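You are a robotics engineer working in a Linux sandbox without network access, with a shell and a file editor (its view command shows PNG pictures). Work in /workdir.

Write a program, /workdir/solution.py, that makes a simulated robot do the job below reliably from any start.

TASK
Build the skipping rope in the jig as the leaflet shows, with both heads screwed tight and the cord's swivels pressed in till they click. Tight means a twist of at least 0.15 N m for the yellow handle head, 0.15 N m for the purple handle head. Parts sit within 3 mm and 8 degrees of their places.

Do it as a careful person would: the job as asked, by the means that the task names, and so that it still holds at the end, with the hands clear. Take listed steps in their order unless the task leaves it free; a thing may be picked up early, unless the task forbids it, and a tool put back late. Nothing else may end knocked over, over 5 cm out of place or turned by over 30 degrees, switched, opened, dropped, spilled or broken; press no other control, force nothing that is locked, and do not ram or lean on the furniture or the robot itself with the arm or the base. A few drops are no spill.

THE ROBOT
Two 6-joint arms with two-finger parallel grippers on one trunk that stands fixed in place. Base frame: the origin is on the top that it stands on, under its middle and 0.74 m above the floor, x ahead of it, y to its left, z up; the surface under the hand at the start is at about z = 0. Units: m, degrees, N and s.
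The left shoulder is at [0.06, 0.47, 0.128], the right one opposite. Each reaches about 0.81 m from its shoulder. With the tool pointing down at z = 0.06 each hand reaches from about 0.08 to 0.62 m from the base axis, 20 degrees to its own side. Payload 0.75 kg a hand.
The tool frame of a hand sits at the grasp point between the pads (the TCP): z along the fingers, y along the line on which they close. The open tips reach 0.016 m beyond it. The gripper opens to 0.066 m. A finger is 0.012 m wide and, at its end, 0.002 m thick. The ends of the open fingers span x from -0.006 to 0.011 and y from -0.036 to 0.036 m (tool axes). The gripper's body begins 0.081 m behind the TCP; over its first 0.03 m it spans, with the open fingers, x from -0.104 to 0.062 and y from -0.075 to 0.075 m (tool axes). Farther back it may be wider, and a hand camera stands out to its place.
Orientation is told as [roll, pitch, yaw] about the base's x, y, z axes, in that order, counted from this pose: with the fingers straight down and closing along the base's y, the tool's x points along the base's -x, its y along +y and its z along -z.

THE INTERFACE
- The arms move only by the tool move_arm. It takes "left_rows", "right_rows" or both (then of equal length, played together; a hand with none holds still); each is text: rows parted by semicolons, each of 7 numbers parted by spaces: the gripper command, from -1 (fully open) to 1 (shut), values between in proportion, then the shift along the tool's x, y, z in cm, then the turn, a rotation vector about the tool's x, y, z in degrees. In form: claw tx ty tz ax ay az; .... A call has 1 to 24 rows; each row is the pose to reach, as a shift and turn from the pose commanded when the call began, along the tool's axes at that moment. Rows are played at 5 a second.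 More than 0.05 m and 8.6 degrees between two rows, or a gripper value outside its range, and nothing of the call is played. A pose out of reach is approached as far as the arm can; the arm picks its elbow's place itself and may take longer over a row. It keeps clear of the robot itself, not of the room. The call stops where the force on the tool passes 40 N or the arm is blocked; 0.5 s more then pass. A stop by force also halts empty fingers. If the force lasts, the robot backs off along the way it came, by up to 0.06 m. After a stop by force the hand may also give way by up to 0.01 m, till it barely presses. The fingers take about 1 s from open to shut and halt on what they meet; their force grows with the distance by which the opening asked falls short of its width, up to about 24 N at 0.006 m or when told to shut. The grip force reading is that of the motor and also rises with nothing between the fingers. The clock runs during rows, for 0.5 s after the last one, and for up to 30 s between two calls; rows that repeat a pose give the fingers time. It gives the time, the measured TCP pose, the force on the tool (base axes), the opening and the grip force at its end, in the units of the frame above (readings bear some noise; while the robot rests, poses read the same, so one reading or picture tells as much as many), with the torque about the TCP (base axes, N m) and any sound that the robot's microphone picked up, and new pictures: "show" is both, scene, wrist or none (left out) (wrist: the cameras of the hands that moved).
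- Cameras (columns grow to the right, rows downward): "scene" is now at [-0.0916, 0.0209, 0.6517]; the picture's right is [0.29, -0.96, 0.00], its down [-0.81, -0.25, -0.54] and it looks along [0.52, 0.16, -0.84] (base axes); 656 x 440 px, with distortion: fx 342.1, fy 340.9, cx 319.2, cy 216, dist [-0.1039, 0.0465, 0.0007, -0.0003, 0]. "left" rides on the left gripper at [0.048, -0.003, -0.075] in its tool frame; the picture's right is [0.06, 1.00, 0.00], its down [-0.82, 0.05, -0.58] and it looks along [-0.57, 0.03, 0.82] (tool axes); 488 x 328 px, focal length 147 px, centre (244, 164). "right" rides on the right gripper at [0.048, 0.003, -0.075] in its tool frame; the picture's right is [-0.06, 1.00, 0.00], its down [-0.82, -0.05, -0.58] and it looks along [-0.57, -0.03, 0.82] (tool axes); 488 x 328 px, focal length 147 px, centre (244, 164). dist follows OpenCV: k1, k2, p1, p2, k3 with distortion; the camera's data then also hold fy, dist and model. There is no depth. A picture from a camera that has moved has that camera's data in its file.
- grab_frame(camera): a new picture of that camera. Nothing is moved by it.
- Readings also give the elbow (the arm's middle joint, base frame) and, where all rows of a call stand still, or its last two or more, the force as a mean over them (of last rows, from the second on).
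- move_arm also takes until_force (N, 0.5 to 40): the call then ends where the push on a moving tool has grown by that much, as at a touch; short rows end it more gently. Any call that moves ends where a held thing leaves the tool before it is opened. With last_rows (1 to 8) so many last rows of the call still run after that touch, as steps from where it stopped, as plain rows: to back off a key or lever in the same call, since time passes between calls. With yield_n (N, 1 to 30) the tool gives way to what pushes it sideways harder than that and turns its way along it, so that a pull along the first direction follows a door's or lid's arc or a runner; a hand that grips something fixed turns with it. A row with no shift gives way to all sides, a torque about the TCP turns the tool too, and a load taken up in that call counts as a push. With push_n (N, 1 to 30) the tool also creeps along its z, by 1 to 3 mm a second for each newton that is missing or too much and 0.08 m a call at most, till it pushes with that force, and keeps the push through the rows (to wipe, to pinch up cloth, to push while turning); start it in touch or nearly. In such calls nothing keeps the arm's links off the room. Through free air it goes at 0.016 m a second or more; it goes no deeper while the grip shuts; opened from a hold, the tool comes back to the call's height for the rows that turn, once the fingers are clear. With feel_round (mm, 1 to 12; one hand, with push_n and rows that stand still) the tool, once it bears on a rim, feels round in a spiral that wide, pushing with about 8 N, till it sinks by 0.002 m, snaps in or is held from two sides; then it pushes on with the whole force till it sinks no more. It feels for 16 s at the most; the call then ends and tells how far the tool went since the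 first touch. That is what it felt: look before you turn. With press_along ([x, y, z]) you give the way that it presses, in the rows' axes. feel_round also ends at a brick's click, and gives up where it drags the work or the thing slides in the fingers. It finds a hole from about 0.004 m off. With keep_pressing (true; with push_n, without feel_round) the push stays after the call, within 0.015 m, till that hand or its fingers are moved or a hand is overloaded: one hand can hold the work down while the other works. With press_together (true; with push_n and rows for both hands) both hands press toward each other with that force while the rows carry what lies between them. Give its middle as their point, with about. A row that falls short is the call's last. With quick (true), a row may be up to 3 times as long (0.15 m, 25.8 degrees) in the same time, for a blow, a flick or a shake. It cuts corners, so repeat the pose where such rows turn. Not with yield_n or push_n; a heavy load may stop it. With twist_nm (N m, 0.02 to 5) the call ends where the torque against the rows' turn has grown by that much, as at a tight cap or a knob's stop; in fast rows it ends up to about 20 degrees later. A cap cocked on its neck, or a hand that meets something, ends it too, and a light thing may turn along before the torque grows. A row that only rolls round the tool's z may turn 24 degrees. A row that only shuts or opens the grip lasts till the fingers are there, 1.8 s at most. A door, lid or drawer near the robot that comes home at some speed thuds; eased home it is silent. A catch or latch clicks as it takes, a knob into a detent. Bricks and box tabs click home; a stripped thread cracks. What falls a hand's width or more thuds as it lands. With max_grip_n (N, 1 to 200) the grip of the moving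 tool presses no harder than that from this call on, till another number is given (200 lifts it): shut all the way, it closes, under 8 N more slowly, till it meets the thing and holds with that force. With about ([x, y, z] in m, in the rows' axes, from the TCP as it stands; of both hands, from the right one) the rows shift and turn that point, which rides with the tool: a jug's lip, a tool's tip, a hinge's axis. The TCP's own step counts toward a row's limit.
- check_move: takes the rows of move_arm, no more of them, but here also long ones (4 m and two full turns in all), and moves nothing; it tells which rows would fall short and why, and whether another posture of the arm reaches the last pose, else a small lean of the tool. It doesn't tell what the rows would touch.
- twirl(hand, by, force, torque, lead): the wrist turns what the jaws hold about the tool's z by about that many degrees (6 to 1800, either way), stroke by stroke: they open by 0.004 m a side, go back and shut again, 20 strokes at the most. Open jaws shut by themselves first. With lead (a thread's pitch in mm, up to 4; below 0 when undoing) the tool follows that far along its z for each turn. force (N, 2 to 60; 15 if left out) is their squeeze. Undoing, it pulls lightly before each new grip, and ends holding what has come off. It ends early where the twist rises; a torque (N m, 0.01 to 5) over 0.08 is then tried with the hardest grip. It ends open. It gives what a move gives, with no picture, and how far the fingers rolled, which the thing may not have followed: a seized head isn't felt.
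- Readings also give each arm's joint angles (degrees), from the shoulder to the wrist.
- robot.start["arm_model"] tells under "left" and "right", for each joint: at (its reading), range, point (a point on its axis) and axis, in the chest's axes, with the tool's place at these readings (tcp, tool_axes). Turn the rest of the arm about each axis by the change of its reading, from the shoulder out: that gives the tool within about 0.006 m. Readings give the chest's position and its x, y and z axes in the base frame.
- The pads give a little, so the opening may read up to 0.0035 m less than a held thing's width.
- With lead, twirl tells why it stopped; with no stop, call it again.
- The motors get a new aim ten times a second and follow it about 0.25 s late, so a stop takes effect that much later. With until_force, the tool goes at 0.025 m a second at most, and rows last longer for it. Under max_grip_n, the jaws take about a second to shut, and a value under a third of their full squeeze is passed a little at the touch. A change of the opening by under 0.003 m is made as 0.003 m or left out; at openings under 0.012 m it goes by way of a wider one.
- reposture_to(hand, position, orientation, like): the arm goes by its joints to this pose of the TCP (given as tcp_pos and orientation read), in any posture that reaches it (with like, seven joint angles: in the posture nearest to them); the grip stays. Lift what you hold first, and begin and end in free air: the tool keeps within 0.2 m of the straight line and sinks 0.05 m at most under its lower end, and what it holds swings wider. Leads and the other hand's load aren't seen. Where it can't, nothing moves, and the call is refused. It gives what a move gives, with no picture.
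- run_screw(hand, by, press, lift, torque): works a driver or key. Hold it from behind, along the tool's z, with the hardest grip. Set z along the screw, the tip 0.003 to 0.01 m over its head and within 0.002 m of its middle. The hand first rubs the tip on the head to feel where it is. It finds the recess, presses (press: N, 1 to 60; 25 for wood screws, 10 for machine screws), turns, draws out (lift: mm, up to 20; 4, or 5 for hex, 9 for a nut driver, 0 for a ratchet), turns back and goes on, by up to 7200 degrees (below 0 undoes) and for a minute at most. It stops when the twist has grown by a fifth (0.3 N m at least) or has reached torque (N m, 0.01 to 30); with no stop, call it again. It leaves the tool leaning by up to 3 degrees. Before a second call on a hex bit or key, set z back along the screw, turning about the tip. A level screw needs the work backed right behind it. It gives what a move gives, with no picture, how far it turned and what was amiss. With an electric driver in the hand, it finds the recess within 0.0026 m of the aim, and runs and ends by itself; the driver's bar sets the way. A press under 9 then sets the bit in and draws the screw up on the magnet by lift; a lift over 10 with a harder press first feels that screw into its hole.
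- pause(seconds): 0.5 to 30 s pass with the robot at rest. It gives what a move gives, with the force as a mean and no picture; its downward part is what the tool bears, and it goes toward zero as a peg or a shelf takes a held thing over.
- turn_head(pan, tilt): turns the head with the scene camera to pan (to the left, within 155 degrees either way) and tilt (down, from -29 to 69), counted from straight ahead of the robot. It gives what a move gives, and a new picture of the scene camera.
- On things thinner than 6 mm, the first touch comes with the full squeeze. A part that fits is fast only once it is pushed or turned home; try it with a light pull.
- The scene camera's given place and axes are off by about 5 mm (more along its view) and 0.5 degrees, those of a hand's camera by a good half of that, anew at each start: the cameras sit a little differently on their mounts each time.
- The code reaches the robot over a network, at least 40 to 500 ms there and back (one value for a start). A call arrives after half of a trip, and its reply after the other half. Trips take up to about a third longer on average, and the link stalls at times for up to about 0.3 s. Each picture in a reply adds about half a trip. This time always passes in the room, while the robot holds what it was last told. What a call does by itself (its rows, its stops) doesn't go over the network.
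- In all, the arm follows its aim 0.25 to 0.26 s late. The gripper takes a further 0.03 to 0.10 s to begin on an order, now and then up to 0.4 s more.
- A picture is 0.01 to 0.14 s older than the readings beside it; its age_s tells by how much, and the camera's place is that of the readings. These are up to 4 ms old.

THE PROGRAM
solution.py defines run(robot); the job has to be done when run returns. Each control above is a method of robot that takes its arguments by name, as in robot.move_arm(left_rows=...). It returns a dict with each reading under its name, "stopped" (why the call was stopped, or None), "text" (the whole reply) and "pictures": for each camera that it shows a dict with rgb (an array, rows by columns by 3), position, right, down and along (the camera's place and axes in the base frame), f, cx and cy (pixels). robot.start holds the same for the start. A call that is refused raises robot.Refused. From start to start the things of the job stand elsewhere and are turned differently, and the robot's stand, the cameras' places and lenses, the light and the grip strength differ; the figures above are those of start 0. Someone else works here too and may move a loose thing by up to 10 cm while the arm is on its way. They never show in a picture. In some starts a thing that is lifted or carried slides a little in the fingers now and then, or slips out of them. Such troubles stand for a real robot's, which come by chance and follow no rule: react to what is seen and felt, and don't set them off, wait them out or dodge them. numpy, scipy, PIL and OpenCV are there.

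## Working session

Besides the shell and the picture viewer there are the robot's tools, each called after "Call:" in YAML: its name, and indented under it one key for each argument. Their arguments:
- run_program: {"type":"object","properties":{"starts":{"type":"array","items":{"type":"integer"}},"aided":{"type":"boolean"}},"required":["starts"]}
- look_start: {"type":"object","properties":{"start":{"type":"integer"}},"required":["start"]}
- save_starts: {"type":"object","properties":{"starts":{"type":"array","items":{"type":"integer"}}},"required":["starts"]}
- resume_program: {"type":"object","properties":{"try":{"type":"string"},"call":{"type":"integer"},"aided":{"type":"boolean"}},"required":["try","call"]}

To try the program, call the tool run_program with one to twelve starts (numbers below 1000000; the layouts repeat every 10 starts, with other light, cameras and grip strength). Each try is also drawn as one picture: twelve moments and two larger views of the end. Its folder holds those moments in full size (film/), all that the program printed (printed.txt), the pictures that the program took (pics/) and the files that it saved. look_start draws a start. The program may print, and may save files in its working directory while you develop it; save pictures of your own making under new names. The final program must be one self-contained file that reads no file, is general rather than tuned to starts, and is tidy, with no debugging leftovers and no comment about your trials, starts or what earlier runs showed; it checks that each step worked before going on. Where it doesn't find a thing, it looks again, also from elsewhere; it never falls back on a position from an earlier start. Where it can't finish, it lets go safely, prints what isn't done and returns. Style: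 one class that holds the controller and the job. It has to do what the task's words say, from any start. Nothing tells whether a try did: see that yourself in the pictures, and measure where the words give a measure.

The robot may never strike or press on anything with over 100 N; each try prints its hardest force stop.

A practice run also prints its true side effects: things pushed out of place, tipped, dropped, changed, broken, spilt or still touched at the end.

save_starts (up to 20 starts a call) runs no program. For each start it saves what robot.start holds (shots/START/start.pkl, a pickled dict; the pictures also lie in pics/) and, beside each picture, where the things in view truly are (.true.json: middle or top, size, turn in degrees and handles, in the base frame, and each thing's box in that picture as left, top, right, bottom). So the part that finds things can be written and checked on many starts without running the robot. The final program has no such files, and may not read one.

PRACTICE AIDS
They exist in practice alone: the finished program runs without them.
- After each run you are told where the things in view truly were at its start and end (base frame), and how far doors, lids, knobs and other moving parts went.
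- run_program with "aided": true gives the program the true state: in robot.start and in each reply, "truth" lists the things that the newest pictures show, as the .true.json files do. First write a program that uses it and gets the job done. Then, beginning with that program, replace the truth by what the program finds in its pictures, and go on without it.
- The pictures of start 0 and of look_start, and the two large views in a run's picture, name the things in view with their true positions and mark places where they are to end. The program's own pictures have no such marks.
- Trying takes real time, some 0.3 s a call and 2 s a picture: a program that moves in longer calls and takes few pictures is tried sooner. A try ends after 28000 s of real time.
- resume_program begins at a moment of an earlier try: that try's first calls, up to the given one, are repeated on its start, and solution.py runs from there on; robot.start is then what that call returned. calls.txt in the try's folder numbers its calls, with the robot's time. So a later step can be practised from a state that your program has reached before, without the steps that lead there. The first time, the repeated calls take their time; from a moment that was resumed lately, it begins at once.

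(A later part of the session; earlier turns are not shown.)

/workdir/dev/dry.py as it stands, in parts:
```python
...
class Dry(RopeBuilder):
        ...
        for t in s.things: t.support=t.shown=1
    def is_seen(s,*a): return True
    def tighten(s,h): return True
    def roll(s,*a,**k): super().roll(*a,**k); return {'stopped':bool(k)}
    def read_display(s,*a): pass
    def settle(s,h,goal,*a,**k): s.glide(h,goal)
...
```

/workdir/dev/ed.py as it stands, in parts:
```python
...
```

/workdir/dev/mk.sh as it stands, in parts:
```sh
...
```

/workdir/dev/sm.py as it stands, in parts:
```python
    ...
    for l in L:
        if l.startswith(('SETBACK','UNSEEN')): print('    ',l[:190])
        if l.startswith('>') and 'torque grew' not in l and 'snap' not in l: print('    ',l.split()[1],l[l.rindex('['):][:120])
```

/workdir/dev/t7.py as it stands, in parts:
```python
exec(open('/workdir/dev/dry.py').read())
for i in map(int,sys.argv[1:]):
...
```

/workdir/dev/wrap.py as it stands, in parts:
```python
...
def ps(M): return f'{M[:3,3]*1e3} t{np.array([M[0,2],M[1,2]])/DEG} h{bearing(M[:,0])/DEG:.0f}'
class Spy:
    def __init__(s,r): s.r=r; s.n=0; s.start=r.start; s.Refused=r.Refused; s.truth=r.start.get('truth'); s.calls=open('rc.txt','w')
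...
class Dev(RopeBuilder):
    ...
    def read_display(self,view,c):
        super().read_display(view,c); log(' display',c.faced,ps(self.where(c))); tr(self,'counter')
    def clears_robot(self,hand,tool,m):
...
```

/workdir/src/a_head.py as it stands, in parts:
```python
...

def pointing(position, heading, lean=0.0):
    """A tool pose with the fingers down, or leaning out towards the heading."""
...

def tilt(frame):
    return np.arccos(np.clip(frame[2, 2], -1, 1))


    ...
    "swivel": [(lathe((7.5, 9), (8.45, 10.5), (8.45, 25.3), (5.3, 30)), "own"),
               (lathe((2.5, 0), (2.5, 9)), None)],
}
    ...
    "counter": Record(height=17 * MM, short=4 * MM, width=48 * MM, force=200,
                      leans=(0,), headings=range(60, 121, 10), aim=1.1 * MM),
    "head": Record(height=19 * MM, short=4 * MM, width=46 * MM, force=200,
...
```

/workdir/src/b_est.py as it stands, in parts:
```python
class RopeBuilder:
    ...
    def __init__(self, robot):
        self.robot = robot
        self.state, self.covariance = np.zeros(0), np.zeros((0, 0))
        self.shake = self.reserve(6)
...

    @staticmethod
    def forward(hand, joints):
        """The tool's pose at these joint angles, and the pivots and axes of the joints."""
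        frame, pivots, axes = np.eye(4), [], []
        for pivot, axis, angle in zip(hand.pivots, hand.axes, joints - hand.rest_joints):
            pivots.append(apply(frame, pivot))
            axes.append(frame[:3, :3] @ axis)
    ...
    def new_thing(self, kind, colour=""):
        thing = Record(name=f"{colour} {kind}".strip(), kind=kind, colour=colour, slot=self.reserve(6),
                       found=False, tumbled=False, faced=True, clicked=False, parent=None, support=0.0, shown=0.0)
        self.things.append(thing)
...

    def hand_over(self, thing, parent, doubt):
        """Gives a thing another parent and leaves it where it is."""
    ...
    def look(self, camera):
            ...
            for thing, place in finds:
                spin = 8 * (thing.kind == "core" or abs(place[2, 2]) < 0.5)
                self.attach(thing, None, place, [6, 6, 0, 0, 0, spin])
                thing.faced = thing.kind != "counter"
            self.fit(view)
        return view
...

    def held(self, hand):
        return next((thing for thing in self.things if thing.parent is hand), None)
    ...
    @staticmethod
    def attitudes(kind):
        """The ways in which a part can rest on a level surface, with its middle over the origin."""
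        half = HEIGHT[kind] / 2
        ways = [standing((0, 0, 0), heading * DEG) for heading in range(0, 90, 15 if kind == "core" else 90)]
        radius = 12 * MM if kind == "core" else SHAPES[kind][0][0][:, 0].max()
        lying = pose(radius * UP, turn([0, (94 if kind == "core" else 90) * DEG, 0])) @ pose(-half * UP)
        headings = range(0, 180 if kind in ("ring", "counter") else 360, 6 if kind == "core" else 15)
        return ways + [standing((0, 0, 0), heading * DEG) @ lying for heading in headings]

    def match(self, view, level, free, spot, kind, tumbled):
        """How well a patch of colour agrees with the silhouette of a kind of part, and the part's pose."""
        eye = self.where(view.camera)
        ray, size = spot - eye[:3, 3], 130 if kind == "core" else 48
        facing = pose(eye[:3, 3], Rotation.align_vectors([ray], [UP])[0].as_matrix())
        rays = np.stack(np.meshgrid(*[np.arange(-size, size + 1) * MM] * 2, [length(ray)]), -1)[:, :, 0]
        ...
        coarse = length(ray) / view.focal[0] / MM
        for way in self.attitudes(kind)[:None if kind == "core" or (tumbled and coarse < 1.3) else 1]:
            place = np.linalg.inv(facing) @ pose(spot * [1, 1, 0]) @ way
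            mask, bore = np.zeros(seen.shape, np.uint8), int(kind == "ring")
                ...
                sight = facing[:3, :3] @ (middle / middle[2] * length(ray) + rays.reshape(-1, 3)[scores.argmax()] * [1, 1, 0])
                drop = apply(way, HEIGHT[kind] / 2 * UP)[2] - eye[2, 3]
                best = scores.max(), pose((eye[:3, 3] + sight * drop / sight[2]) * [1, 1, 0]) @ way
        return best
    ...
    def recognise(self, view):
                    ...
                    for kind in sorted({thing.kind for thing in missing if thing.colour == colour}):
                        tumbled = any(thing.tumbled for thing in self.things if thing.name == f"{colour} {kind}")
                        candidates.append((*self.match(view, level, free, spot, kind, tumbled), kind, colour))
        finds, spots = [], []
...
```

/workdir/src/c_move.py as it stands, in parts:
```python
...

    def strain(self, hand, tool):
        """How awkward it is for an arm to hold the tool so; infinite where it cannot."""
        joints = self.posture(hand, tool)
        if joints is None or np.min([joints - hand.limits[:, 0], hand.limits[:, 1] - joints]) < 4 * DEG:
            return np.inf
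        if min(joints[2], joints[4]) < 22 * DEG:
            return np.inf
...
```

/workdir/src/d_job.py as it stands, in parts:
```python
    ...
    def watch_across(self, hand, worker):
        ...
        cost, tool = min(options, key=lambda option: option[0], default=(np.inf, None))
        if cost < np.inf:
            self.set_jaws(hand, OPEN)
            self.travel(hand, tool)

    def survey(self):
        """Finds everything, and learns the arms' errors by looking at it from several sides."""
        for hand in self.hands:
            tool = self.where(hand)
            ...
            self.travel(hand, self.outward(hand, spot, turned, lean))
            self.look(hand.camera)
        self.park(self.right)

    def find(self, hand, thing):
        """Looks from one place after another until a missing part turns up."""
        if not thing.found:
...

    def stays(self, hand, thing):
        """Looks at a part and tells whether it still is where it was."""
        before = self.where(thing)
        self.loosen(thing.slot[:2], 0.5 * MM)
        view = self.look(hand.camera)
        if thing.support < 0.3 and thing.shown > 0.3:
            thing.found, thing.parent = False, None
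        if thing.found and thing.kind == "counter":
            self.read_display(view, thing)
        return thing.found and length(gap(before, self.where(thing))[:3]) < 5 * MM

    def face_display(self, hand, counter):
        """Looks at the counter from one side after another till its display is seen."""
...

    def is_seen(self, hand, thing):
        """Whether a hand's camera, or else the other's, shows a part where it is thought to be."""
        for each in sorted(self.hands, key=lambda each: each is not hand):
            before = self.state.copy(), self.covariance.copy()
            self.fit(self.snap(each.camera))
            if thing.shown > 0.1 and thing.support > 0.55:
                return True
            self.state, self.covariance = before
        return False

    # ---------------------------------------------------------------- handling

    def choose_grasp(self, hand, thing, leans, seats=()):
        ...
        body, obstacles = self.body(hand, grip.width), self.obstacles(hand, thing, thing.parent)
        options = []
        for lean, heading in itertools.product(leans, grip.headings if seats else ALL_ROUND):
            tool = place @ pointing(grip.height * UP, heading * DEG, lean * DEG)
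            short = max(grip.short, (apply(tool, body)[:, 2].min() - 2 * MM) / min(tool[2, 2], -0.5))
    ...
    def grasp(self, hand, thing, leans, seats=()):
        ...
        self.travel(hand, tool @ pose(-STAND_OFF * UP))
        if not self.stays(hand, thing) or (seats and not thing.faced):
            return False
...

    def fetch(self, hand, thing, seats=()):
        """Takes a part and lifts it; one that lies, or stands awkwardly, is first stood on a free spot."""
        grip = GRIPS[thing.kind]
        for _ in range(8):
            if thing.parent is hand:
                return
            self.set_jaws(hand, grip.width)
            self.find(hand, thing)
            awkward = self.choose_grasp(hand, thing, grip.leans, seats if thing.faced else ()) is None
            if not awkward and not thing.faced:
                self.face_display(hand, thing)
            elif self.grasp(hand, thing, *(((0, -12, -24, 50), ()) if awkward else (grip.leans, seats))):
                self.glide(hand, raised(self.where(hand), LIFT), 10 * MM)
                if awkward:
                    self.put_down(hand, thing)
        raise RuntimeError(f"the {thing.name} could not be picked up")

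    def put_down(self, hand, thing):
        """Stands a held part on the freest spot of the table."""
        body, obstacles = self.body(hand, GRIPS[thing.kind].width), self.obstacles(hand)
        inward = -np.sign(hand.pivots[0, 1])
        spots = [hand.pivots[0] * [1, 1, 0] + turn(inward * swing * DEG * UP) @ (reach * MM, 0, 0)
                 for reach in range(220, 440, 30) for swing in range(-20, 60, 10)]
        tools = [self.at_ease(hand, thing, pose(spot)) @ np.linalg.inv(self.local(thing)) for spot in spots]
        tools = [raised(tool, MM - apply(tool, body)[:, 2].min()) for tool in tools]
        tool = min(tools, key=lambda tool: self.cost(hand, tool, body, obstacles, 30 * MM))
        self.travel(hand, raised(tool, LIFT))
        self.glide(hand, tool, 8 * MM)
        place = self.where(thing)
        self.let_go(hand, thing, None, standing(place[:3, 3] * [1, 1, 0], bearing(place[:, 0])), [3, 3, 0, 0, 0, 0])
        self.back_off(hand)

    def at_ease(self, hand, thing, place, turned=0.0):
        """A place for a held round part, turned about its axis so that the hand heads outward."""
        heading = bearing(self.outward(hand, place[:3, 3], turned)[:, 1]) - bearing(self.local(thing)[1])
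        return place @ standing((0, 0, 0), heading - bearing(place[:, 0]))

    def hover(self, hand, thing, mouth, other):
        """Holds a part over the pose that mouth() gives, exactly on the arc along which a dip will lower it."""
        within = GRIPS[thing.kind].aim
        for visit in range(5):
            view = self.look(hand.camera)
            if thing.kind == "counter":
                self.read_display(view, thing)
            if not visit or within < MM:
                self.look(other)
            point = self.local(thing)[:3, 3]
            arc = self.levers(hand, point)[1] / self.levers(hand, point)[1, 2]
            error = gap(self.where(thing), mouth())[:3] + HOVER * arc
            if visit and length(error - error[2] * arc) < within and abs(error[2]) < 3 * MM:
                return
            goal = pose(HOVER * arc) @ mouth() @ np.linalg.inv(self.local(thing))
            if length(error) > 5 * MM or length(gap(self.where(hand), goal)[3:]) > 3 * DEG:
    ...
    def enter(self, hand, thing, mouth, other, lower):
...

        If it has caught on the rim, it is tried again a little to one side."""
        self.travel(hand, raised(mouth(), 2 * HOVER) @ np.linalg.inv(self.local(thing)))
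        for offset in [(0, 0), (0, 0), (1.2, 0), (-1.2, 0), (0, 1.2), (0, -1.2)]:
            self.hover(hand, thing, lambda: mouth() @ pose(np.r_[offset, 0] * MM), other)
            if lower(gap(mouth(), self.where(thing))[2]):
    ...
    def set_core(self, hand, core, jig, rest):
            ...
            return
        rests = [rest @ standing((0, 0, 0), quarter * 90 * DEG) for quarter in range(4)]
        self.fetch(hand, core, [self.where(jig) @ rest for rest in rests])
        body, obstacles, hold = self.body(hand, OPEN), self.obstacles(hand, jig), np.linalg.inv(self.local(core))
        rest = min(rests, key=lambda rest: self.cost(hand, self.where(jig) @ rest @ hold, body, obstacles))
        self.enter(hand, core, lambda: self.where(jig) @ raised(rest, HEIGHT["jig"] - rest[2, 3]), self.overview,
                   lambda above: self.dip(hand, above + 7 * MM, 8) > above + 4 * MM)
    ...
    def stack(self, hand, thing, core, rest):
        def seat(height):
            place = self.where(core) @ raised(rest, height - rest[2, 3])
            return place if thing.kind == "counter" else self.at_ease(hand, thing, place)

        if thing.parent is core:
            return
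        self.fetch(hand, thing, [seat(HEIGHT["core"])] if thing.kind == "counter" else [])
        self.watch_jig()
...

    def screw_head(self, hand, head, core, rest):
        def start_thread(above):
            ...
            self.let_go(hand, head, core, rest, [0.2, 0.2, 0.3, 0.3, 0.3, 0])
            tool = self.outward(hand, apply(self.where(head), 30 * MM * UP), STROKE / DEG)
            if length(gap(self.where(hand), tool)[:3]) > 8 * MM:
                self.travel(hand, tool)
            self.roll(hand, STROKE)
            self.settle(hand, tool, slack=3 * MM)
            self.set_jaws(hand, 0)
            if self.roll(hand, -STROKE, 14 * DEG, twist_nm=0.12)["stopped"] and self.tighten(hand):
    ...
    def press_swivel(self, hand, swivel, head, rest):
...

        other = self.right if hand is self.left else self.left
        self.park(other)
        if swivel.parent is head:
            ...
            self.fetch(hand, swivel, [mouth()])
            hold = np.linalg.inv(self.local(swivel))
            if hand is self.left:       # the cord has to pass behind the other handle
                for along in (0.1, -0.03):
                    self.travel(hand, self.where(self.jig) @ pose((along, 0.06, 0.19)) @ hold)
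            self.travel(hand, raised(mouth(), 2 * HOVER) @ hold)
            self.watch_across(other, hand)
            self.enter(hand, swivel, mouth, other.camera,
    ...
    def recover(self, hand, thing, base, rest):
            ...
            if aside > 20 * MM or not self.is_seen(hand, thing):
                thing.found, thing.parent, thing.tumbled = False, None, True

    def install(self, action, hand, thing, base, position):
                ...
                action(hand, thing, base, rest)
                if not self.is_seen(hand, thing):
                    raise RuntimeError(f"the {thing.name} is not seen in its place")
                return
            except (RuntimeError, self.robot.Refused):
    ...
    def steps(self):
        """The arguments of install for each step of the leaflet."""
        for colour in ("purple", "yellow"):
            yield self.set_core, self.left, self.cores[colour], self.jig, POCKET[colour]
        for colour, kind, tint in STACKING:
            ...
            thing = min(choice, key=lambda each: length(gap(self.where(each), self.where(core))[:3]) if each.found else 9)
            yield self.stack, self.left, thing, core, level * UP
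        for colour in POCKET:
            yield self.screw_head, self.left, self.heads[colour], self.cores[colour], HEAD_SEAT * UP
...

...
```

View /workdir/v/a.png

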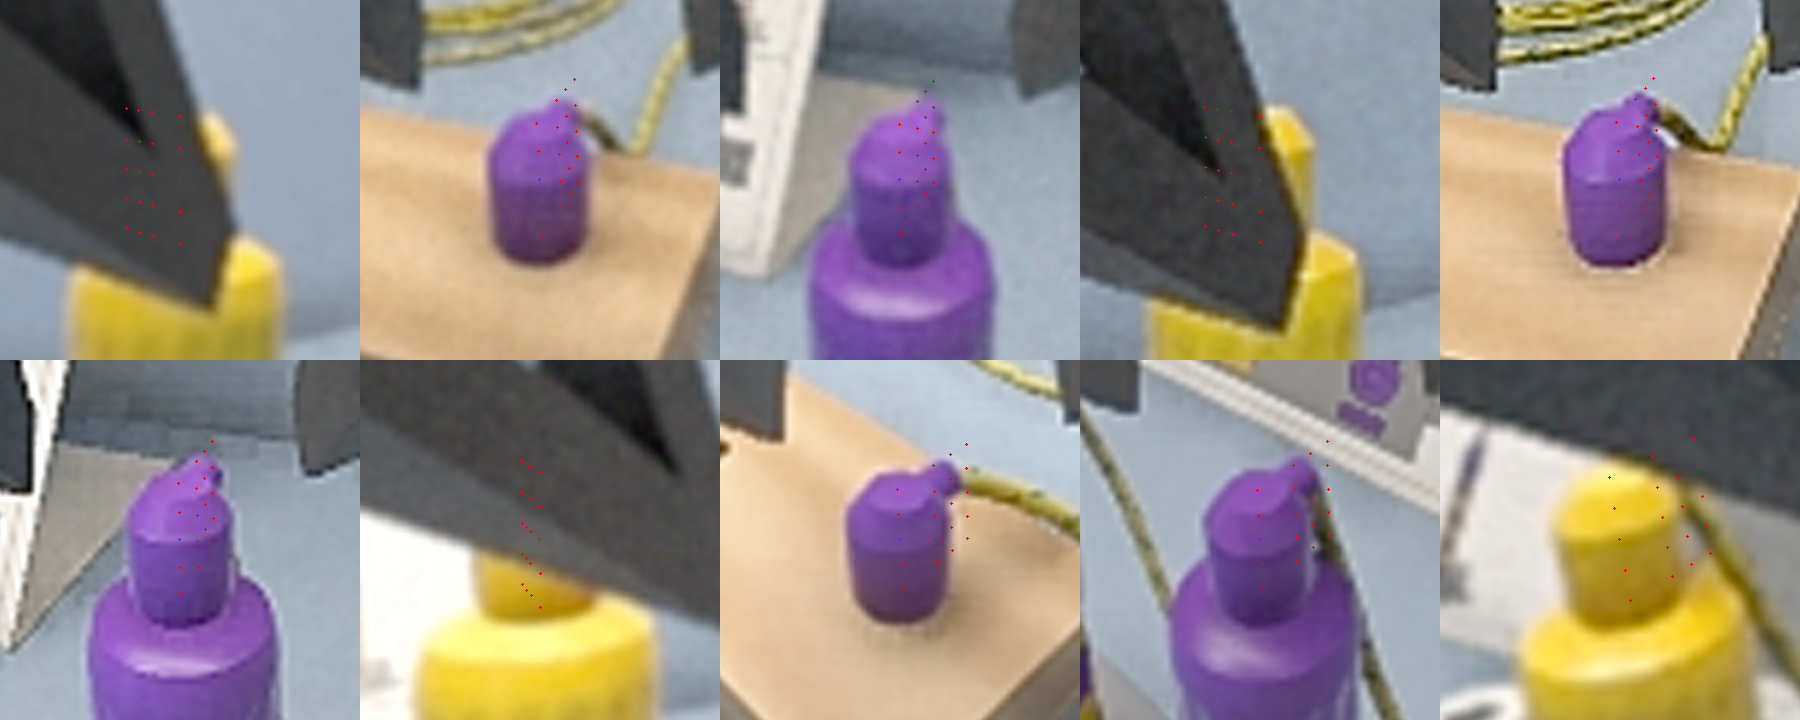

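```bash
cd /workdir && cp -r src src_021 && python3 - <<'E'
exec(open('/workdir/dev/ed.py').read())
# ---------------- head
sub(A,'''               (lathe((2.5, 0), (2.5, 9)), None)],''','''               (lathe((2.8, 7), (2.8, 11.5), (1.5, 13.2))[:, [0, 2, 1]] + 26 * MM * UP, "own"),
               (lathe((2.5, 0), (2.5, 9)), None)],''')
sub(A,"leans=(0,), headings=range(60, 121, 10), aim=1.1 * MM)","leans=(0, -12, 12, -24), headings=ALL_ROUND, aim=1.1 * MM)")
sub(A,'''def tilt(frame):
    return np.arccos(np.clip(frame[2, 2], -1, 1))
''','''def is_lying(frame):
    return abs(frame[2, 2]) < 0.7
''')
sub(W,"class Spy:","def tilt(frame): return np.arccos(np.clip(frame[2, 2], -1, 1))\nclass Spy:")
# ---------------- estimate
sub(B,"self.robot = robot\n","self.robot, self.fallen = robot, False\n")
sub(B,"found=False, tumbled=False, faced=True, clicked=False,","found=False, clicked=False,")
sub(B,'''                spin = 8 * (thing.kind == "core" or abs(place[2, 2]) < 0.5)
                self.attach(thing, None, place, [6, 6, 0, 0, 0, spin])
                thing.faced = thing.kind != "counter"
''','''                self.set_loose(thing, place)
''')
sub(B,'''    def hand_over(''','''    def set_loose(self, thing, place):
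        """Notes roughly where a part rests; one that lies may be propped up on something."""
        doubt = [6, 6, 5, 6, 6, 8] if is_lying(place) else [6, 6, 0, 0, 0, 8 * (thing.kind == "core")]
        self.attach(thing, None, place, doubt)

    def lose(self, thing):
        """Notes that a part is gone, and that things may have fallen over."""
        thing.found, thing.parent, self.fallen = False, None, True

    def hand_over(''')
method(B,"attitudes",'''
    def attitudes(kind):
        """The ways in which a part can rest on a level surface, with its middle over the origin."""
        radius = 12 * MM if kind == "core" else SHAPES[kind][0][0][:, 0].max()
        lying = pose(radius * UP, turn([0, (94 if kind == "core" else 90) * DEG, 0])) @ pose(-HEIGHT[kind] / 2 * UP)
        headings = range(0, 180 if kind in ("ring", "counter") else 360, 6 if kind == "core" else 15)
        rolls = (-20, -160) if kind == "swivel" else (0,)
        return ([spun(heading) for heading in range(0, 90, 15 if kind == "core" else 90)]
                + [spun(heading) @ lying @ spun(roll) for heading in headings for roll in rolls])
''')
sub(A,'''def pointing(''','''def spun(degrees):
    return standing((0, 0, 0), degrees * DEG)


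def pointing(''')
sub(B,'''    def match(self, view, level, free, spot, kind, tumbled):''','''    def floor_under(self, eye, spot):
        """The height of what a part rests on, if it is seen in line with a spot over the table."""
        for fixture in (self.jig, self.rack):
            top = prism(apply(self.where(fixture), SHAPES[fixture.kind][0][0]))
            if outside(top, spot + (eye - spot) * top.top / (eye - spot)[2]) < 0:
                return top.top
        return 0.0

    def match(self, view, level, free, spot, kind):''')
sub(B,'''        ray, size = spot - eye[:3, 3], 130 if kind == "core" else 48
''','''        floor, size = self.floor_under(eye[:3, 3], spot), 130 if kind == "core" else 48
        ray = (spot - eye[:3, 3]) * (1 - floor / (eye[2, 3] - spot[2]))
''')
sub(B,'''(tumbled and coarse < 1.3) else 1]:
            place = np.linalg.inv(facing) @ pose(spot * [1, 1, 0]) @ way''','''(self.fallen and coarse < 1.3) else 1]:
            place = np.linalg.inv(facing) @ pose(np.r_[eye[:2, 3] + ray[:2], floor]) @ way''')
sub(B,'''[:None if kind == "core" or''','''[:None if kind in ("core", "swivel") or''')
sub(B,'''                drop = apply(way, HEIGHT[kind] / 2 * UP)[2] - eye[2, 3]
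                best = scores.max(), pose((eye[:3, 3] + sight * drop / sight[2]) * [1, 1, 0]) @ way''','''                drop = floor + apply(way, HEIGHT[kind] / 2 * UP)[2] - eye[2, 3]
                best = scores.max(), pose(np.r_[eye[:2, 3] + sight[:2] * drop / sight[2], floor]) @ way''')
sub(B,'''                        tumbled = any(thing.tumbled for thing in self.things if thing.name == f"{colour} {kind}")
                        candidates.append((*self.match(view, level, free, spot, kind, tumbled), kind, colour))''','''                        candidates.append((*self.match(view, level, free, spot, kind), kind, colour))''')
method(B,"read_display",'''
    def brightness(self, view, thing, points):
        """How bright the picture is at a two-dimensional array of points on a thing."""
        place = np.linalg.inv(self.where(view.camera)) @ self.where(thing)
        return sample(view.image, project(view, apply(place, points))).mean(-1)

    def is_upside_down(self, view, head):
        """Whether a standing head shows its wide thread where its top is thought to be."""
        inner, outer = np.median(self.brightness(view, head, [lathe((5.2, 38)), lathe((10, 38))]), 1)
        return inner < 0.8 * outer

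    def read_display(self, view, counter):
        """The heading in which one looks straight at the counter's dark display, or None if an edge of it is hidden."""
        place = self.where(counter)
        angles = bearing(apply(np.linalg.inv(place), self.where(view.camera)[:3, 3])) + np.arange(-62, 63) * DEG
        wall = np.array([[[17 * np.cos(a), 17 * np.sin(a), z] for z in range(8, 27)] for a in angles]) * MM
        levels = np.percentile(self.brightness(view, counter, wall), 30, axis=1)
        rises = np.convolve(np.log(levels + 5), np.sign(np.arange(7, -8, -1)) / 7, "valid")
        scores = np.maximum(-rises[:-42], 0) * np.maximum(rises[42:], 0)
        return bearing(place[:, 0]) + angles[28 + scores.argmax()] + np.pi if scores.max() > 0.2 ** 2 else None
''')
# ---------------- motion
method(C,"travel",'''
    def round_furniture(self, hand, start, goal, body):
        """Tool poses from start to goal that swerve round what is tall."""
        tools = self.line(hand, start, goal)
        for tall in self.furniture:
            depths = ramped([max(0, 3 * MM - self.room(apply(tool, body), [tall])) for tool in tools])
            deepest = tools[depths.argmax()][:, 3]
            away = tall.walls[(tall.walls @ deepest).argmax(), :3] * [1, 1, 0]
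            tools = [pose(depth * away) @ tool for tool, depth in zip(tools, depths)]
        return self.line(hand, start, tools[0]) + tools[1:-1] + self.line(hand, tools[-1], goal)

    def over_things(self, hand, tools, body, margin=18 * MM):
        """Tool poses raised into one arch that clears the table and the things on it."""
        points = np.array([apply(tool, body) for tool in tools])
        lifts = np.maximum(margin - points[..., 2].min(1), 0)
        for obstacle in self.obstacles(hand)[len(self.furniture):]:
            needed = (obstacle.top + margin - points[..., 2]) * (outside(obstacle, points) < margin)
            lifts = np.maximum(lifts, needed.max(1))
        heights = lifts + np.array(tools)[:, 2, 3]
        heights = ramped(np.minimum(np.maximum.accumulate(heights), np.maximum.accumulate(heights[::-1])[::-1]))
        return [raised(tool, height - tool[2, 3]) for tool, height in zip(tools, heights)]

    def within_reach(self, hand, tool):
        """A tool pose, leaning as much farther outward as the arm needs to get there."""
        axis = np.cross(tool[:3, 3] - hand.pivots[0], UP)
        for lean in range(0, 50, 2):
            leaning = moved(tool, np.r_[0, 0, 0, lean * DEG * axis / length(axis)])
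            if self.leeway(hand, self.posture(hand, leaning)) > 4 * DEG:
                return leaning
        return tool

    def travel(self, hand, goal):
        """Goes to the goal: round what is tall, and just high enough over everything else."""
        start, body = self.where(hand), self.body(hand, hand.opening)
        across = self.round_furniture(hand, start, goal, body)
        for _ in range(2):
            across = [self.within_reach(hand, tool) for tool in self.over_things(hand, across, body)]
        for leg in (self.line(hand, start, across[0]), across, self.line(hand, across[-1], goal)):
            if leg is across or np.abs(gap(leg[0], leg[-1])).max() > MM:
                self.route(hand, leg)
''')
sub(C,'''    def strain(self''','''    @staticmethod
    def leeway(hand, joints):
        """How near a posture, if there is one, comes to the end of a joint's range."""
        return -np.inf if joints is None else np.min([joints - hand.limits[:, 0], hand.limits[:, 1] - joints])

    def strain(self''')
sub(C,'''        if joints is None or np.min([joints - hand.limits[:, 0], hand.limits[:, 1] - joints]) < 4 * DEG:
            return np.inf
        if min(joints[2], joints[4]) < 22 * DEG:''','''        if self.leeway(hand, joints) < 4 * DEG or min(joints[2], joints[4]) < 22 * DEG:''')
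# ---------------- job
method(D,"stays",'''
    def stays(self, hand, thing):
        """Looks at a part and tells whether it still is where it was."""
        before = self.where(thing)
        self.loosen(thing.slot[:2], 0.5 * MM)
        view = self.look(hand.camera)
        if thing.support < 0.3 and thing.shown > 0.3:
            thing.found, thing.parent = False, None
        elif self.fallen and thing.kind == "head" and thing.rest[2, 2] > 0.7 and self.is_upside_down(view, thing):
            self.set_loose(thing, self.where(thing) @ pose(HEIGHT["head"] * UP, turn([np.pi, 0, 0])))
        return thing.found and length(gap(before, self.where(thing))[:3]) < 5 * MM
''')
s=open(D).read(); i=s.index("    def face_display("); j=s.index("    def is_seen("); open(D,'w').write(s[:i]+s[j:])
method(D,"is_seen",'''
    def is_seen(self, hand, thing):
        """Whether a hand's camera, or else another, shows a part where it is thought to be."""
        for camera in (hand.camera, self.other(hand).camera, self.overview):
            view = self.snap(camera)
            before = self.state.copy(), self.covariance.copy()
            self.fit(view)
            if thing.shown > 0.1 and thing.support > 0.55:
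                return True
            self.state, self.covariance = before
        return False
''')
sub(B,'''    def held(self, hand):''','''    def other(self, hand):
        return self.right if hand is self.left else self.left

    def held(self, hand):''')
sub(D,'''        options = []
        for lean, heading in itertools.product(leans, grip.headings if seats else ALL_ROUND):
            tool = place @ pointing(grip.height * UP, heading * DEG, lean * DEG)''','''        height, options = grip.height * (0.87 if is_lying(place) else 1), []
        for lean, heading in itertools.product(leans, grip.headings if seats else ALL_ROUND):
            tool = place @ pointing(height * UP, heading * DEG, lean * DEG)''')
sub(D,"if not self.stays(hand, thing) or (seats and not thing.faced):","if not self.stays(hand, thing):")
sub(D,'''            thing.found, thing.parent = False, None
            return False
        self.hand_over(thing, hand, [1, 1.5, 0.5, 1, 0.5, 0])
''','''            self.lose(thing)
            return False
        self.hand_over(thing, hand, [1.5, 1.5, 1.5, 3, 2, 3] if is_lying(self.where(thing)) else [1, 1.5, 0.5, 1, 0.5, 0])
        spin = self.local(thing)[:3, 2] * 3 * DEG * (thing.kind == "core")
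        self.covariance[np.ix_(thing.slot[3:], thing.slot[3:])] += np.outer(spin, spin)
''')
method(D,"fetch",'''
    def fetch(self, hand, thing, seats=()):
        """Takes a part and lifts it; one that lies, or stands awkwardly, is first set upright on a free spot."""
        grip = GRIPS[thing.kind]
        for _ in range(16):
            if thing.parent is not hand:
                self.set_jaws(hand, grip.width)
                self.find(hand, thing)
                ways = [(grip.leans, seats), ((0, -12, -24, 50, 60, 150), ()), ((75, 90, 105), ())]
                way = next((way for way in ways if self.choose_grasp(hand, thing, *way) is not None), ways[0])
                if self.grasp(hand, thing, *way):
                    self.glide(hand, raised(self.where(hand), LIFT), 10 * MM)
            elif min(grip.leans) - 8 < self.lean_on(thing) < max(grip.leans) + 8:
                return
            else:
                self.put_down(hand, thing)
        raise RuntimeError(f"the {thing.name} could not be picked up")

    def lean_on(self, thing):
        """The tool's lean, in degrees, at which a held part is upright."""
        across, _, along = self.local(thing)[:3, 2]
        return np.arctan2(along, -across) / DEG + 90
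''')
method(D,"put_down",'''
    def put_down(self, hand, thing):
        """Stands a held part where it is easy to take again; one that is held crosswise is laid there."""
        self.look(hand.camera)
        grip, lean = GRIPS[thing.kind], self.lean_on(thing)
        upright = lean < 68 and thing.kind != "swivel"
        leans = (min(lean, 68 if thing.kind == "core" else 45), grip.leans[0]) if upright else (np.clip(lean - 90, -30, 45), -30)
        body, obstacles, inward = self.body(hand, grip.width), self.obstacles(hand), -np.sign(hand.pivots[0, 1])
        options = []
        for reach, swing, turned in itertools.product(range(220, 460, 40), range(-15, 61, 15), (0, 100, -100, 150, -150)):
            spot = hand.pivots[0] * [1, 1, 0] + turn(inward * swing * DEG * UP) @ (reach * MM, 0, 0)
            tools = [self.outward(hand, spot, turned, each) for each in leans]
            tools = [raised(tool, MM - apply(tools[0], body)[:, 2].min()) for tool in tools]
            options.append((sum(self.cost(hand, tool, body, obstacles, 30 * MM) for tool in tools), tools))
        tool = self.first_clear(hand, options)
        if tool is None:
            raise RuntimeError(f"there is no room to put down the {thing.name}")
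        self.travel(hand, raised(tool, LIFT))
        if upright and thing.kind == "core":
            self.look(hand.camera)
            tool = self.come_to_rest(thing, tool @ self.local(thing)) @ np.linalg.inv(self.local(thing))
        self.glide(hand, tool, 8 * MM)
        self.set_loose(thing, self.come_to_rest(thing, self.where(thing)))
        self.set_jaws(hand, grip.width)
        self.back_off(hand)
        self.look(hand.camera)

    @staticmethod
    def come_to_rest(thing, place):
        """The pose that a part takes on the table when it is let go just over it."""
        axis, middle = place[:3, 2], pose(HEIGHT[thing.kind] / 2 * UP)
        tip = np.cross(axis, axis * [1, 1, 0] if is_lying(place) else UP)
        place = moved(place @ middle, np.r_[0, 0, 0, tip]) @ np.linalg.inv(middle)
        return raised(place, -min(apply(place, points)[:, 2].min() for points, _ in SHAPES[thing.kind]))
''')
sub(D,'''            if cost < np.inf:
                options.append((cost + abs(lean) / 60 + 50 * tool[2, 1] ** 2, tool))
        for _, tool in sorted(options, key=lambda option: option[0]):
            if self.clears_robot(hand, tool @ pose(-STAND_OFF * UP), 8 * MM) and self.clears_robot(hand, tool, 3 * MM):
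                return tool
        return None
''','''            options.append((cost + abs(lean) / 60 + 50 * tool[2, 1] ** 2, [tool]))
        return self.first_clear(hand, options)

    def first_clear(self, hand, options):
        """Of (cost, tool poses) options the cheapest that keeps off the robot's body: its first pose, or None."""
        for cost, tools in sorted(options, key=lambda option: option[0]):
            if cost < np.inf and all(self.clears_robot(hand, tool @ pose(-STAND_OFF * UP), 8 * MM)
                                     and self.clears_robot(hand, tool, 3 * MM) for tool in tools):
                return tools[0]
        return None
''')
sub(D,'''            view = self.look(hand.camera)
            if thing.kind == "counter":
                self.read_display(view, thing)
            if not visit''','''            self.look(hand.camera)
            if not visit''')
sub(D,'''        If it has caught on the rim, it is tried again a little to one side."""''','''        If it has caught on the rim, it is tried again a little to one side, or a square one a little turned."""''')
sub(D,'''        for offset in [(0, 0), (0, 0), (1.2, 0), (-1.2, 0), (0, 1.2), (0, -1.2)]:
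            self.hover(hand, thing, lambda: mouth() @ pose(np.r_[offset, 0] * MM), other)''','''        offsets = [spun(angle) for angle in ((0, 4, -4) if thing.kind == "core" else (0, 0))]
        for offset in offsets + [pose(1.2 * MM * spun(angle)[:3, 0]) for angle in (0, 180, 90, 270)]:
            self.hover(hand, thing, lambda: mouth() @ offset, other)''')
sub(D,"rests = [rest @ standing((0, 0, 0), quarter * 90 * DEG) for quarter in range(4)]","rests = [rest @ spun(angle) for angle in (0, 90, 180, 270)]")
sub(D,'''        body, obstacles, hold = self.body(hand, OPEN), self.obstacles(hand, jig), np.linalg.inv(self.local(core))
        rest = min(rests, key=lambda rest: self.cost(hand, self.where(jig) @ rest @ hold, body, obstacles))
''','''        rest = min(rests, key=lambda rest: self.cost_to_seat(hand, core, jig, rest))
''')
sub(D,'''    def hover(self''','''    def cost_to_seat(self, hand, thing, base, rest):
        tool = self.where(base) @ rest @ np.linalg.inv(self.local(thing))
        return self.cost(hand, tool, self.body(hand, GRIPS[thing.kind].width), self.obstacles(hand, base))

    def hover(self''')
sub(D,'''            place = self.where(core) @ raised(rest, height - rest[2, 3])
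            return place if thing.kind == "counter" else self.at_ease(hand, thing, place)
''','''            return self.at_ease(hand, thing, self.where(core) @ pose(height * UP))
''')
sub(D,'''self.fetch(hand, thing, [seat(HEIGHT["core"])] if thing.kind == "counter" else [])''','''self.fetch(hand, thing)''')
sub(D,'''    def screw_head(self''','''    def surround(self, hand, spot, turned):
        """Puts the open fingers round a handle from above, with the wrist rolled that far."""
        tool = self.outward(hand, spot, turned / DEG)
        if length(gap(self.where(hand), tool)[:3]) > 8 * MM or self.where(hand)[2, 2] > -0.995:
            self.travel(hand, tool)
        else:
            self.roll(hand, turned)
        self.settle(hand, tool, slack=3 * MM)

    def face_display(self, hand, counter, core, rest):
        """Turns the counter on its core till the display faces the front, allowing for the drag of a head yet to come."""
        spot, headless = apply(self.where(counter), 26 * MM * UP), self.heads[core.colour].parent is not core
        outward = bearing(spot - hand.pivots[0])
        front = wrapped(bearing((self.where(core) @ rest)[:, 1]) + 3.5 * DEG * headless - outward)
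        sides = (front + angle * DEG for angle in itertools.cycle((0, 55, 110, -55, -110, -165, -200)))
        turned = next(sides)
        for _ in range(16):
            self.surround(hand, spot, turned)
            facing = self.read_display(self.look(hand.camera), counter)
            if facing is None:
                turned = next(sides)
                continue
            error, turned = wrapped(facing - outward - front), front
            if abs(error) < (2 if headless else 4) * DEG:
                return
            self.surround(hand, spot, np.clip(front + error, -STROKE, STROKE))
            self.set_jaws(hand, 0, 10)
            self.roll(hand, hand.joints[5] * np.sign(hand.axes[5, 2]) - error)
            self.let_go(hand, counter, core, rest, [0.6, 0.6, 0.3, 0, 0, 0])
        raise RuntimeError("the counter's display does not face the front")

    def screw_head(self''')
sub(D,'''            tool = self.outward(hand, apply(self.where(head), 30 * MM * UP), STROKE / DEG)
            if length(gap(self.where(hand), tool)[:3]) > 8 * MM:
                self.travel(hand, tool)
            self.roll(hand, STROKE)
            self.settle(hand, tool, slack=3 * MM)
''','''            self.surround(hand, apply(self.where(head), 30 * MM * UP), STROKE)
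''')
sub(D,'''        other = self.right if hand is self.left else self.left
        self.park(other)''','''        other = self.other(hand)
        self.park(other)''')
sub(D,'''            hold = np.linalg.inv(self.local(swivel))
            if hand is self.left:       # the cord has to pass behind the other handle
                for along in (0.1, -0.03):
                    self.travel(hand, self.where(self.jig) @ pose((along, 0.06, 0.19)) @ hold)
            self.travel(hand, raised(mouth(), 2 * HOVER) @ hold)
''','''            rest = rest @ spun(min(range(-180, 180, 15), key=lambda angle: abs(angle) + self.cost_to_seat(
                hand, swivel, head, rest @ spun(angle))))
            over = raised(mouth(), 2 * HOVER) @ np.linalg.inv(self.local(swivel))
            if hand is self.left:       # the cord has to pass behind the other handle
                for along in (0.15, 0.02):
                    self.travel(hand, self.within_reach(hand, pose(self.where(self.jig)[:3, :2] @ (along, 0.06)) @ over))
            self.travel(hand, over)
''')
sub(D,'''                thing.found, thing.parent, thing.tumbled = False, None, True
''','''                self.lose(thing)

    def check(self, hand, thing):
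        """Makes sure that a part is seen in its place; a handle may first have to be eased upright in its pocket."""
        pocket = min(apply(self.where(self.jig), list(POCKET.values())),
                     key=lambda spot: length(spot - self.where(thing)[:3, 3]))
        if self.is_seen(hand, thing):
            return
        self.park(self.right)
        self.set_jaws(self.left, 56 * MM)
        for turned in (0, 90, 0, 90):
            self.surround(self.left, pocket + 145 * MM * UP, turned * DEG)
            self.set_jaws(self.left, 0, 8)
            self.set_jaws(self.left, 56 * MM)
            if self.is_seen(self.left, thing):
                break
        else:
            self.lose(thing)
        self.park(self.left)
        if not thing.found:
            raise RuntimeError(f"the {thing.name} is not seen in its place")
''')
sub(D,'''                if not self.is_seen(hand, thing):
                    raise RuntimeError(f"the {thing.name} is not seen in its place")
                return''','''                self.check(hand, thing)
                return''')
sub(D,'''            yield self.stack, self.left, thing, core, level * UP
        for colour in POCKET:
            yield self.screw_head, self.left, self.heads[colour], self.cores[colour], HEAD_SEAT * UP
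''','''            yield self.stack, self.left, thing, core, level * UP
            if kind == "counter":
                displays[colour] = self.face_display, self.left, thing, core, level * UP
                yield displays[colour]
        for colour in POCKET:
            yield self.screw_head, self.left, self.heads[colour], self.cores[colour], HEAD_SEAT * UP
            if colour in displays:
                yield displays[colour]
''')
sub(D,'''        for colour in ("purple", "yellow"):
            yield self.set_core''','''        displays = {}
        for colour in ("purple", "yellow"):
            yield self.set_core''')
sub(D,'''            print("The skipping rope is built.")''','''            self.park(self.right)
            for head in self.heads.values():
                self.check(self.left, head)
            print("The skipping rope is built.")''')
sub(W,'''        super().read_display(view,c); log(' display',c.faced,ps(self.where(c))); tr(self,'counter')''','''        r=super().read_display(view,c); log(' display',self.robot.n,r and round(wrapped(r)/DEG-90,1)); tr(self,'counter'); return r''')
sub('/workdir/dev/dry.py',"def read_display(s,*a): pass","def read_display(s,*a): return 2*DEG")
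E
grep -n "faced\|tumbled\|tilt(" src/*; (timeout 570 python3 dev/t7.py 0 1 2 3 4 > /tmp/a1.txt 2>&1 &) ; timeout 570 python3 dev/t7.py 5 6 7 8 9 > /tmp/a2.txt 2>&1; sleep 5; cat /tmp/a1.txt /tmp/a2.txt | grep -v "ring\|watch"
```

```text
0
   yellow swivel l lean30 turn70 st1.1 room30 least 32 lim 12 
   purple swivel r lean30 turn22 st1.9 room171 least 50 lim 23 
1
   yellow swivel l lean20 turn18 st0.4 room21 least 26 lim 16 
   purple swivel r lean40 turn-95 st1.2 room36 least 2 lim 23 
2
   yellow head l lean0 turn120 st0.7 room0 least 1 lim 15 
   yellow swivel l lean20 turn33 st0.6 room21 least 41 lim 16 
   purple swivel r lean40 turn-74 st1.4 room103 least 48 lim 24 
3
   yellow swivel l lean40 turn29 st1.0 room33 least 23 lim 11 
   purple swivel r lean40 turn-32 st2.7 room213 least 48 lim 24 
4
   yellow swivel l lean40 turn39 st1.1 room33 least 22 lim 11 
   purple swivel r lean55 turn-23 st5.6 room205 least 25 lim 23 
5
   yellow swivel l lean48 turn47 st1.5 room34 least 18 lim 7 
   purple swivel r lean30 turn22 st1.9 room211 least 50 lim 22 
6
   yellow swivel l lean40 turn28 st0.9 room30 least 19 lim 13 
   purple swivel r lean40 turn-29 st3.0 room212 least 48 lim 24 
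7
   yellow swivel l lean30 turn42 st0.8 room27 least 30 lim 16 
   purple swivel r lean40 turn-49 st1.9 room153 least 48 lim 23 
8
   yellow swivel l lean30 turn30 st0.8 room30 least 34 lim 12 
   purple swivel r lean30 turn-23 st1.9 room194 least 53 lim 23 
9
   yellow swivel l lean20 turn32 st0.5 room21 least 45 lim 16 
   purple swivel r lean40 turn-75 st1.4 room90 least 45 lim 24 
```

```bash
cd /workdir && cat >> dev/wrap.py <<'E'
class Dropper(Dev):
    """Practice only: lets parts go on the way, to exercise the recovery."""
    open_from=None
    def rows(self,hand,aims):
        r=super().rows(hand,aims)
        if self.open_from is not None:
            k=hand.name+'_rows'; R=[x.split() for x in r[k].split(';')]
            for x in R[self.open_from:]: x[0]='-0.6'
            r[k]=';'.join(' '.join(x) for x in R)
        return r
    def play(self,hand,aims,**k):
        t=self.held(hand); names=[f.name for f in traceback.extract_stack()]
        if t and 'travel' in names and 'fetch' not in names and 'withdraw' not in names and self.drops.get(t.kind,0)>getattr(t,'dropped',0):
            P=np.array([self.forward(hand,a)[0][:2,3] for a in aims]); d=length(P-P[0])
            if d[-1]>.06:
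                t.dropped=getattr(t,'dropped',0)+1; self.open_from=max(0,int(np.argmax(d>self.rng.uniform(.25,.8)*d[-1]))-1)
                try: super().play(hand,aims[:self.open_from+3],**k)
                finally: self.open_from=None
                log('DROP',self.robot.n,t.name,ps(self.where(hand))); self.set_jaws(hand,0)
        return super().play(hand,aims,**k)
def _grasp(self,hand,thing,leans,seats=()):
    log('grasp',self.robot.n,thing.name,leans[0],len(leans),'mid',apply(self.where(thing),HEIGHT[thing.kind]/2*UP)*1e3,'axis',self.where(thing)[:3,2]*10); near(self,thing)
    return RopeBuilder.grasp(self,hand,thing,leans,seats)
def near(b,thing):
    T=b.robot.truth
    if not T: return
    T=[t for t in (T['things'] if isinstance(T,dict) else T) if thing.kind in t['name'] and (thing.colour in t['name'] or thing.kind=='counter')]
    if T:
        t=min(T,key=lambda t:length(apply(b.where(thing),HEIGHT[thing.kind]/2*UP)-t['centre'])); log('   true',t['centre'],'yaw',t['yaw'],'tilt',t['tilt'])
def _put(self,hand,thing):
    log('put_down',self.robot.n,thing.name,round(self.lean_on(thing))); RopeBuilder.put_down(self,hand,thing); near(self,thing)
Dev.grasp=_grasp; Dev.put_down=_put
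def ticket(tag):
    for i in range(99):
        try: os.mkdir(f'/tmp/ticket_{tag}_{i}'); return i
        except FileExistsError: pass
E
cat > dev/x9.py <<'E'
def run(robot):
    i=ticket('a'); log('SCENARIO',i%3)
    b=Dropper(Spy(robot)); b.rng=np.random.default_rng(i); b.drops=[{'core':2},{'head':1,'swivel':1},{'ring':1,'counter':1}][i%3]
    b.survey(); b.mark('survey')
    STACKING[:]=[s for s in STACKING if i%3==2 and s[0]=='yellow']
    for s in b.steps():
        t=s[2]
        if i%3==0 and t.kind!='core' or i%3==2 and (t.kind=='swivel' or t.name in('purple core','purple head')): continue
        if not s[3].parent and s[3] is not b.jig or b.robot.n>800: continue
        try: b.install(*s)
        except (RuntimeError,b.robot.Refused) as e:
            log('FAILED',t.name,e); b.withdraw(s[1])
            if i%3==2: break
    for h in b.hands: b.withdraw(h)
E
sed -i "s/('SETBACK','UNSEEN')/('SETBACK','UNSEEN','FAILED','SCENARIO')/; s/if l.startswith(('SETBACK'/if 'has slipped' not in l and l.startswith(('SETBACK'/" dev/sm.py; sh dev/mk.sh x9
```

```text
(no output)
```

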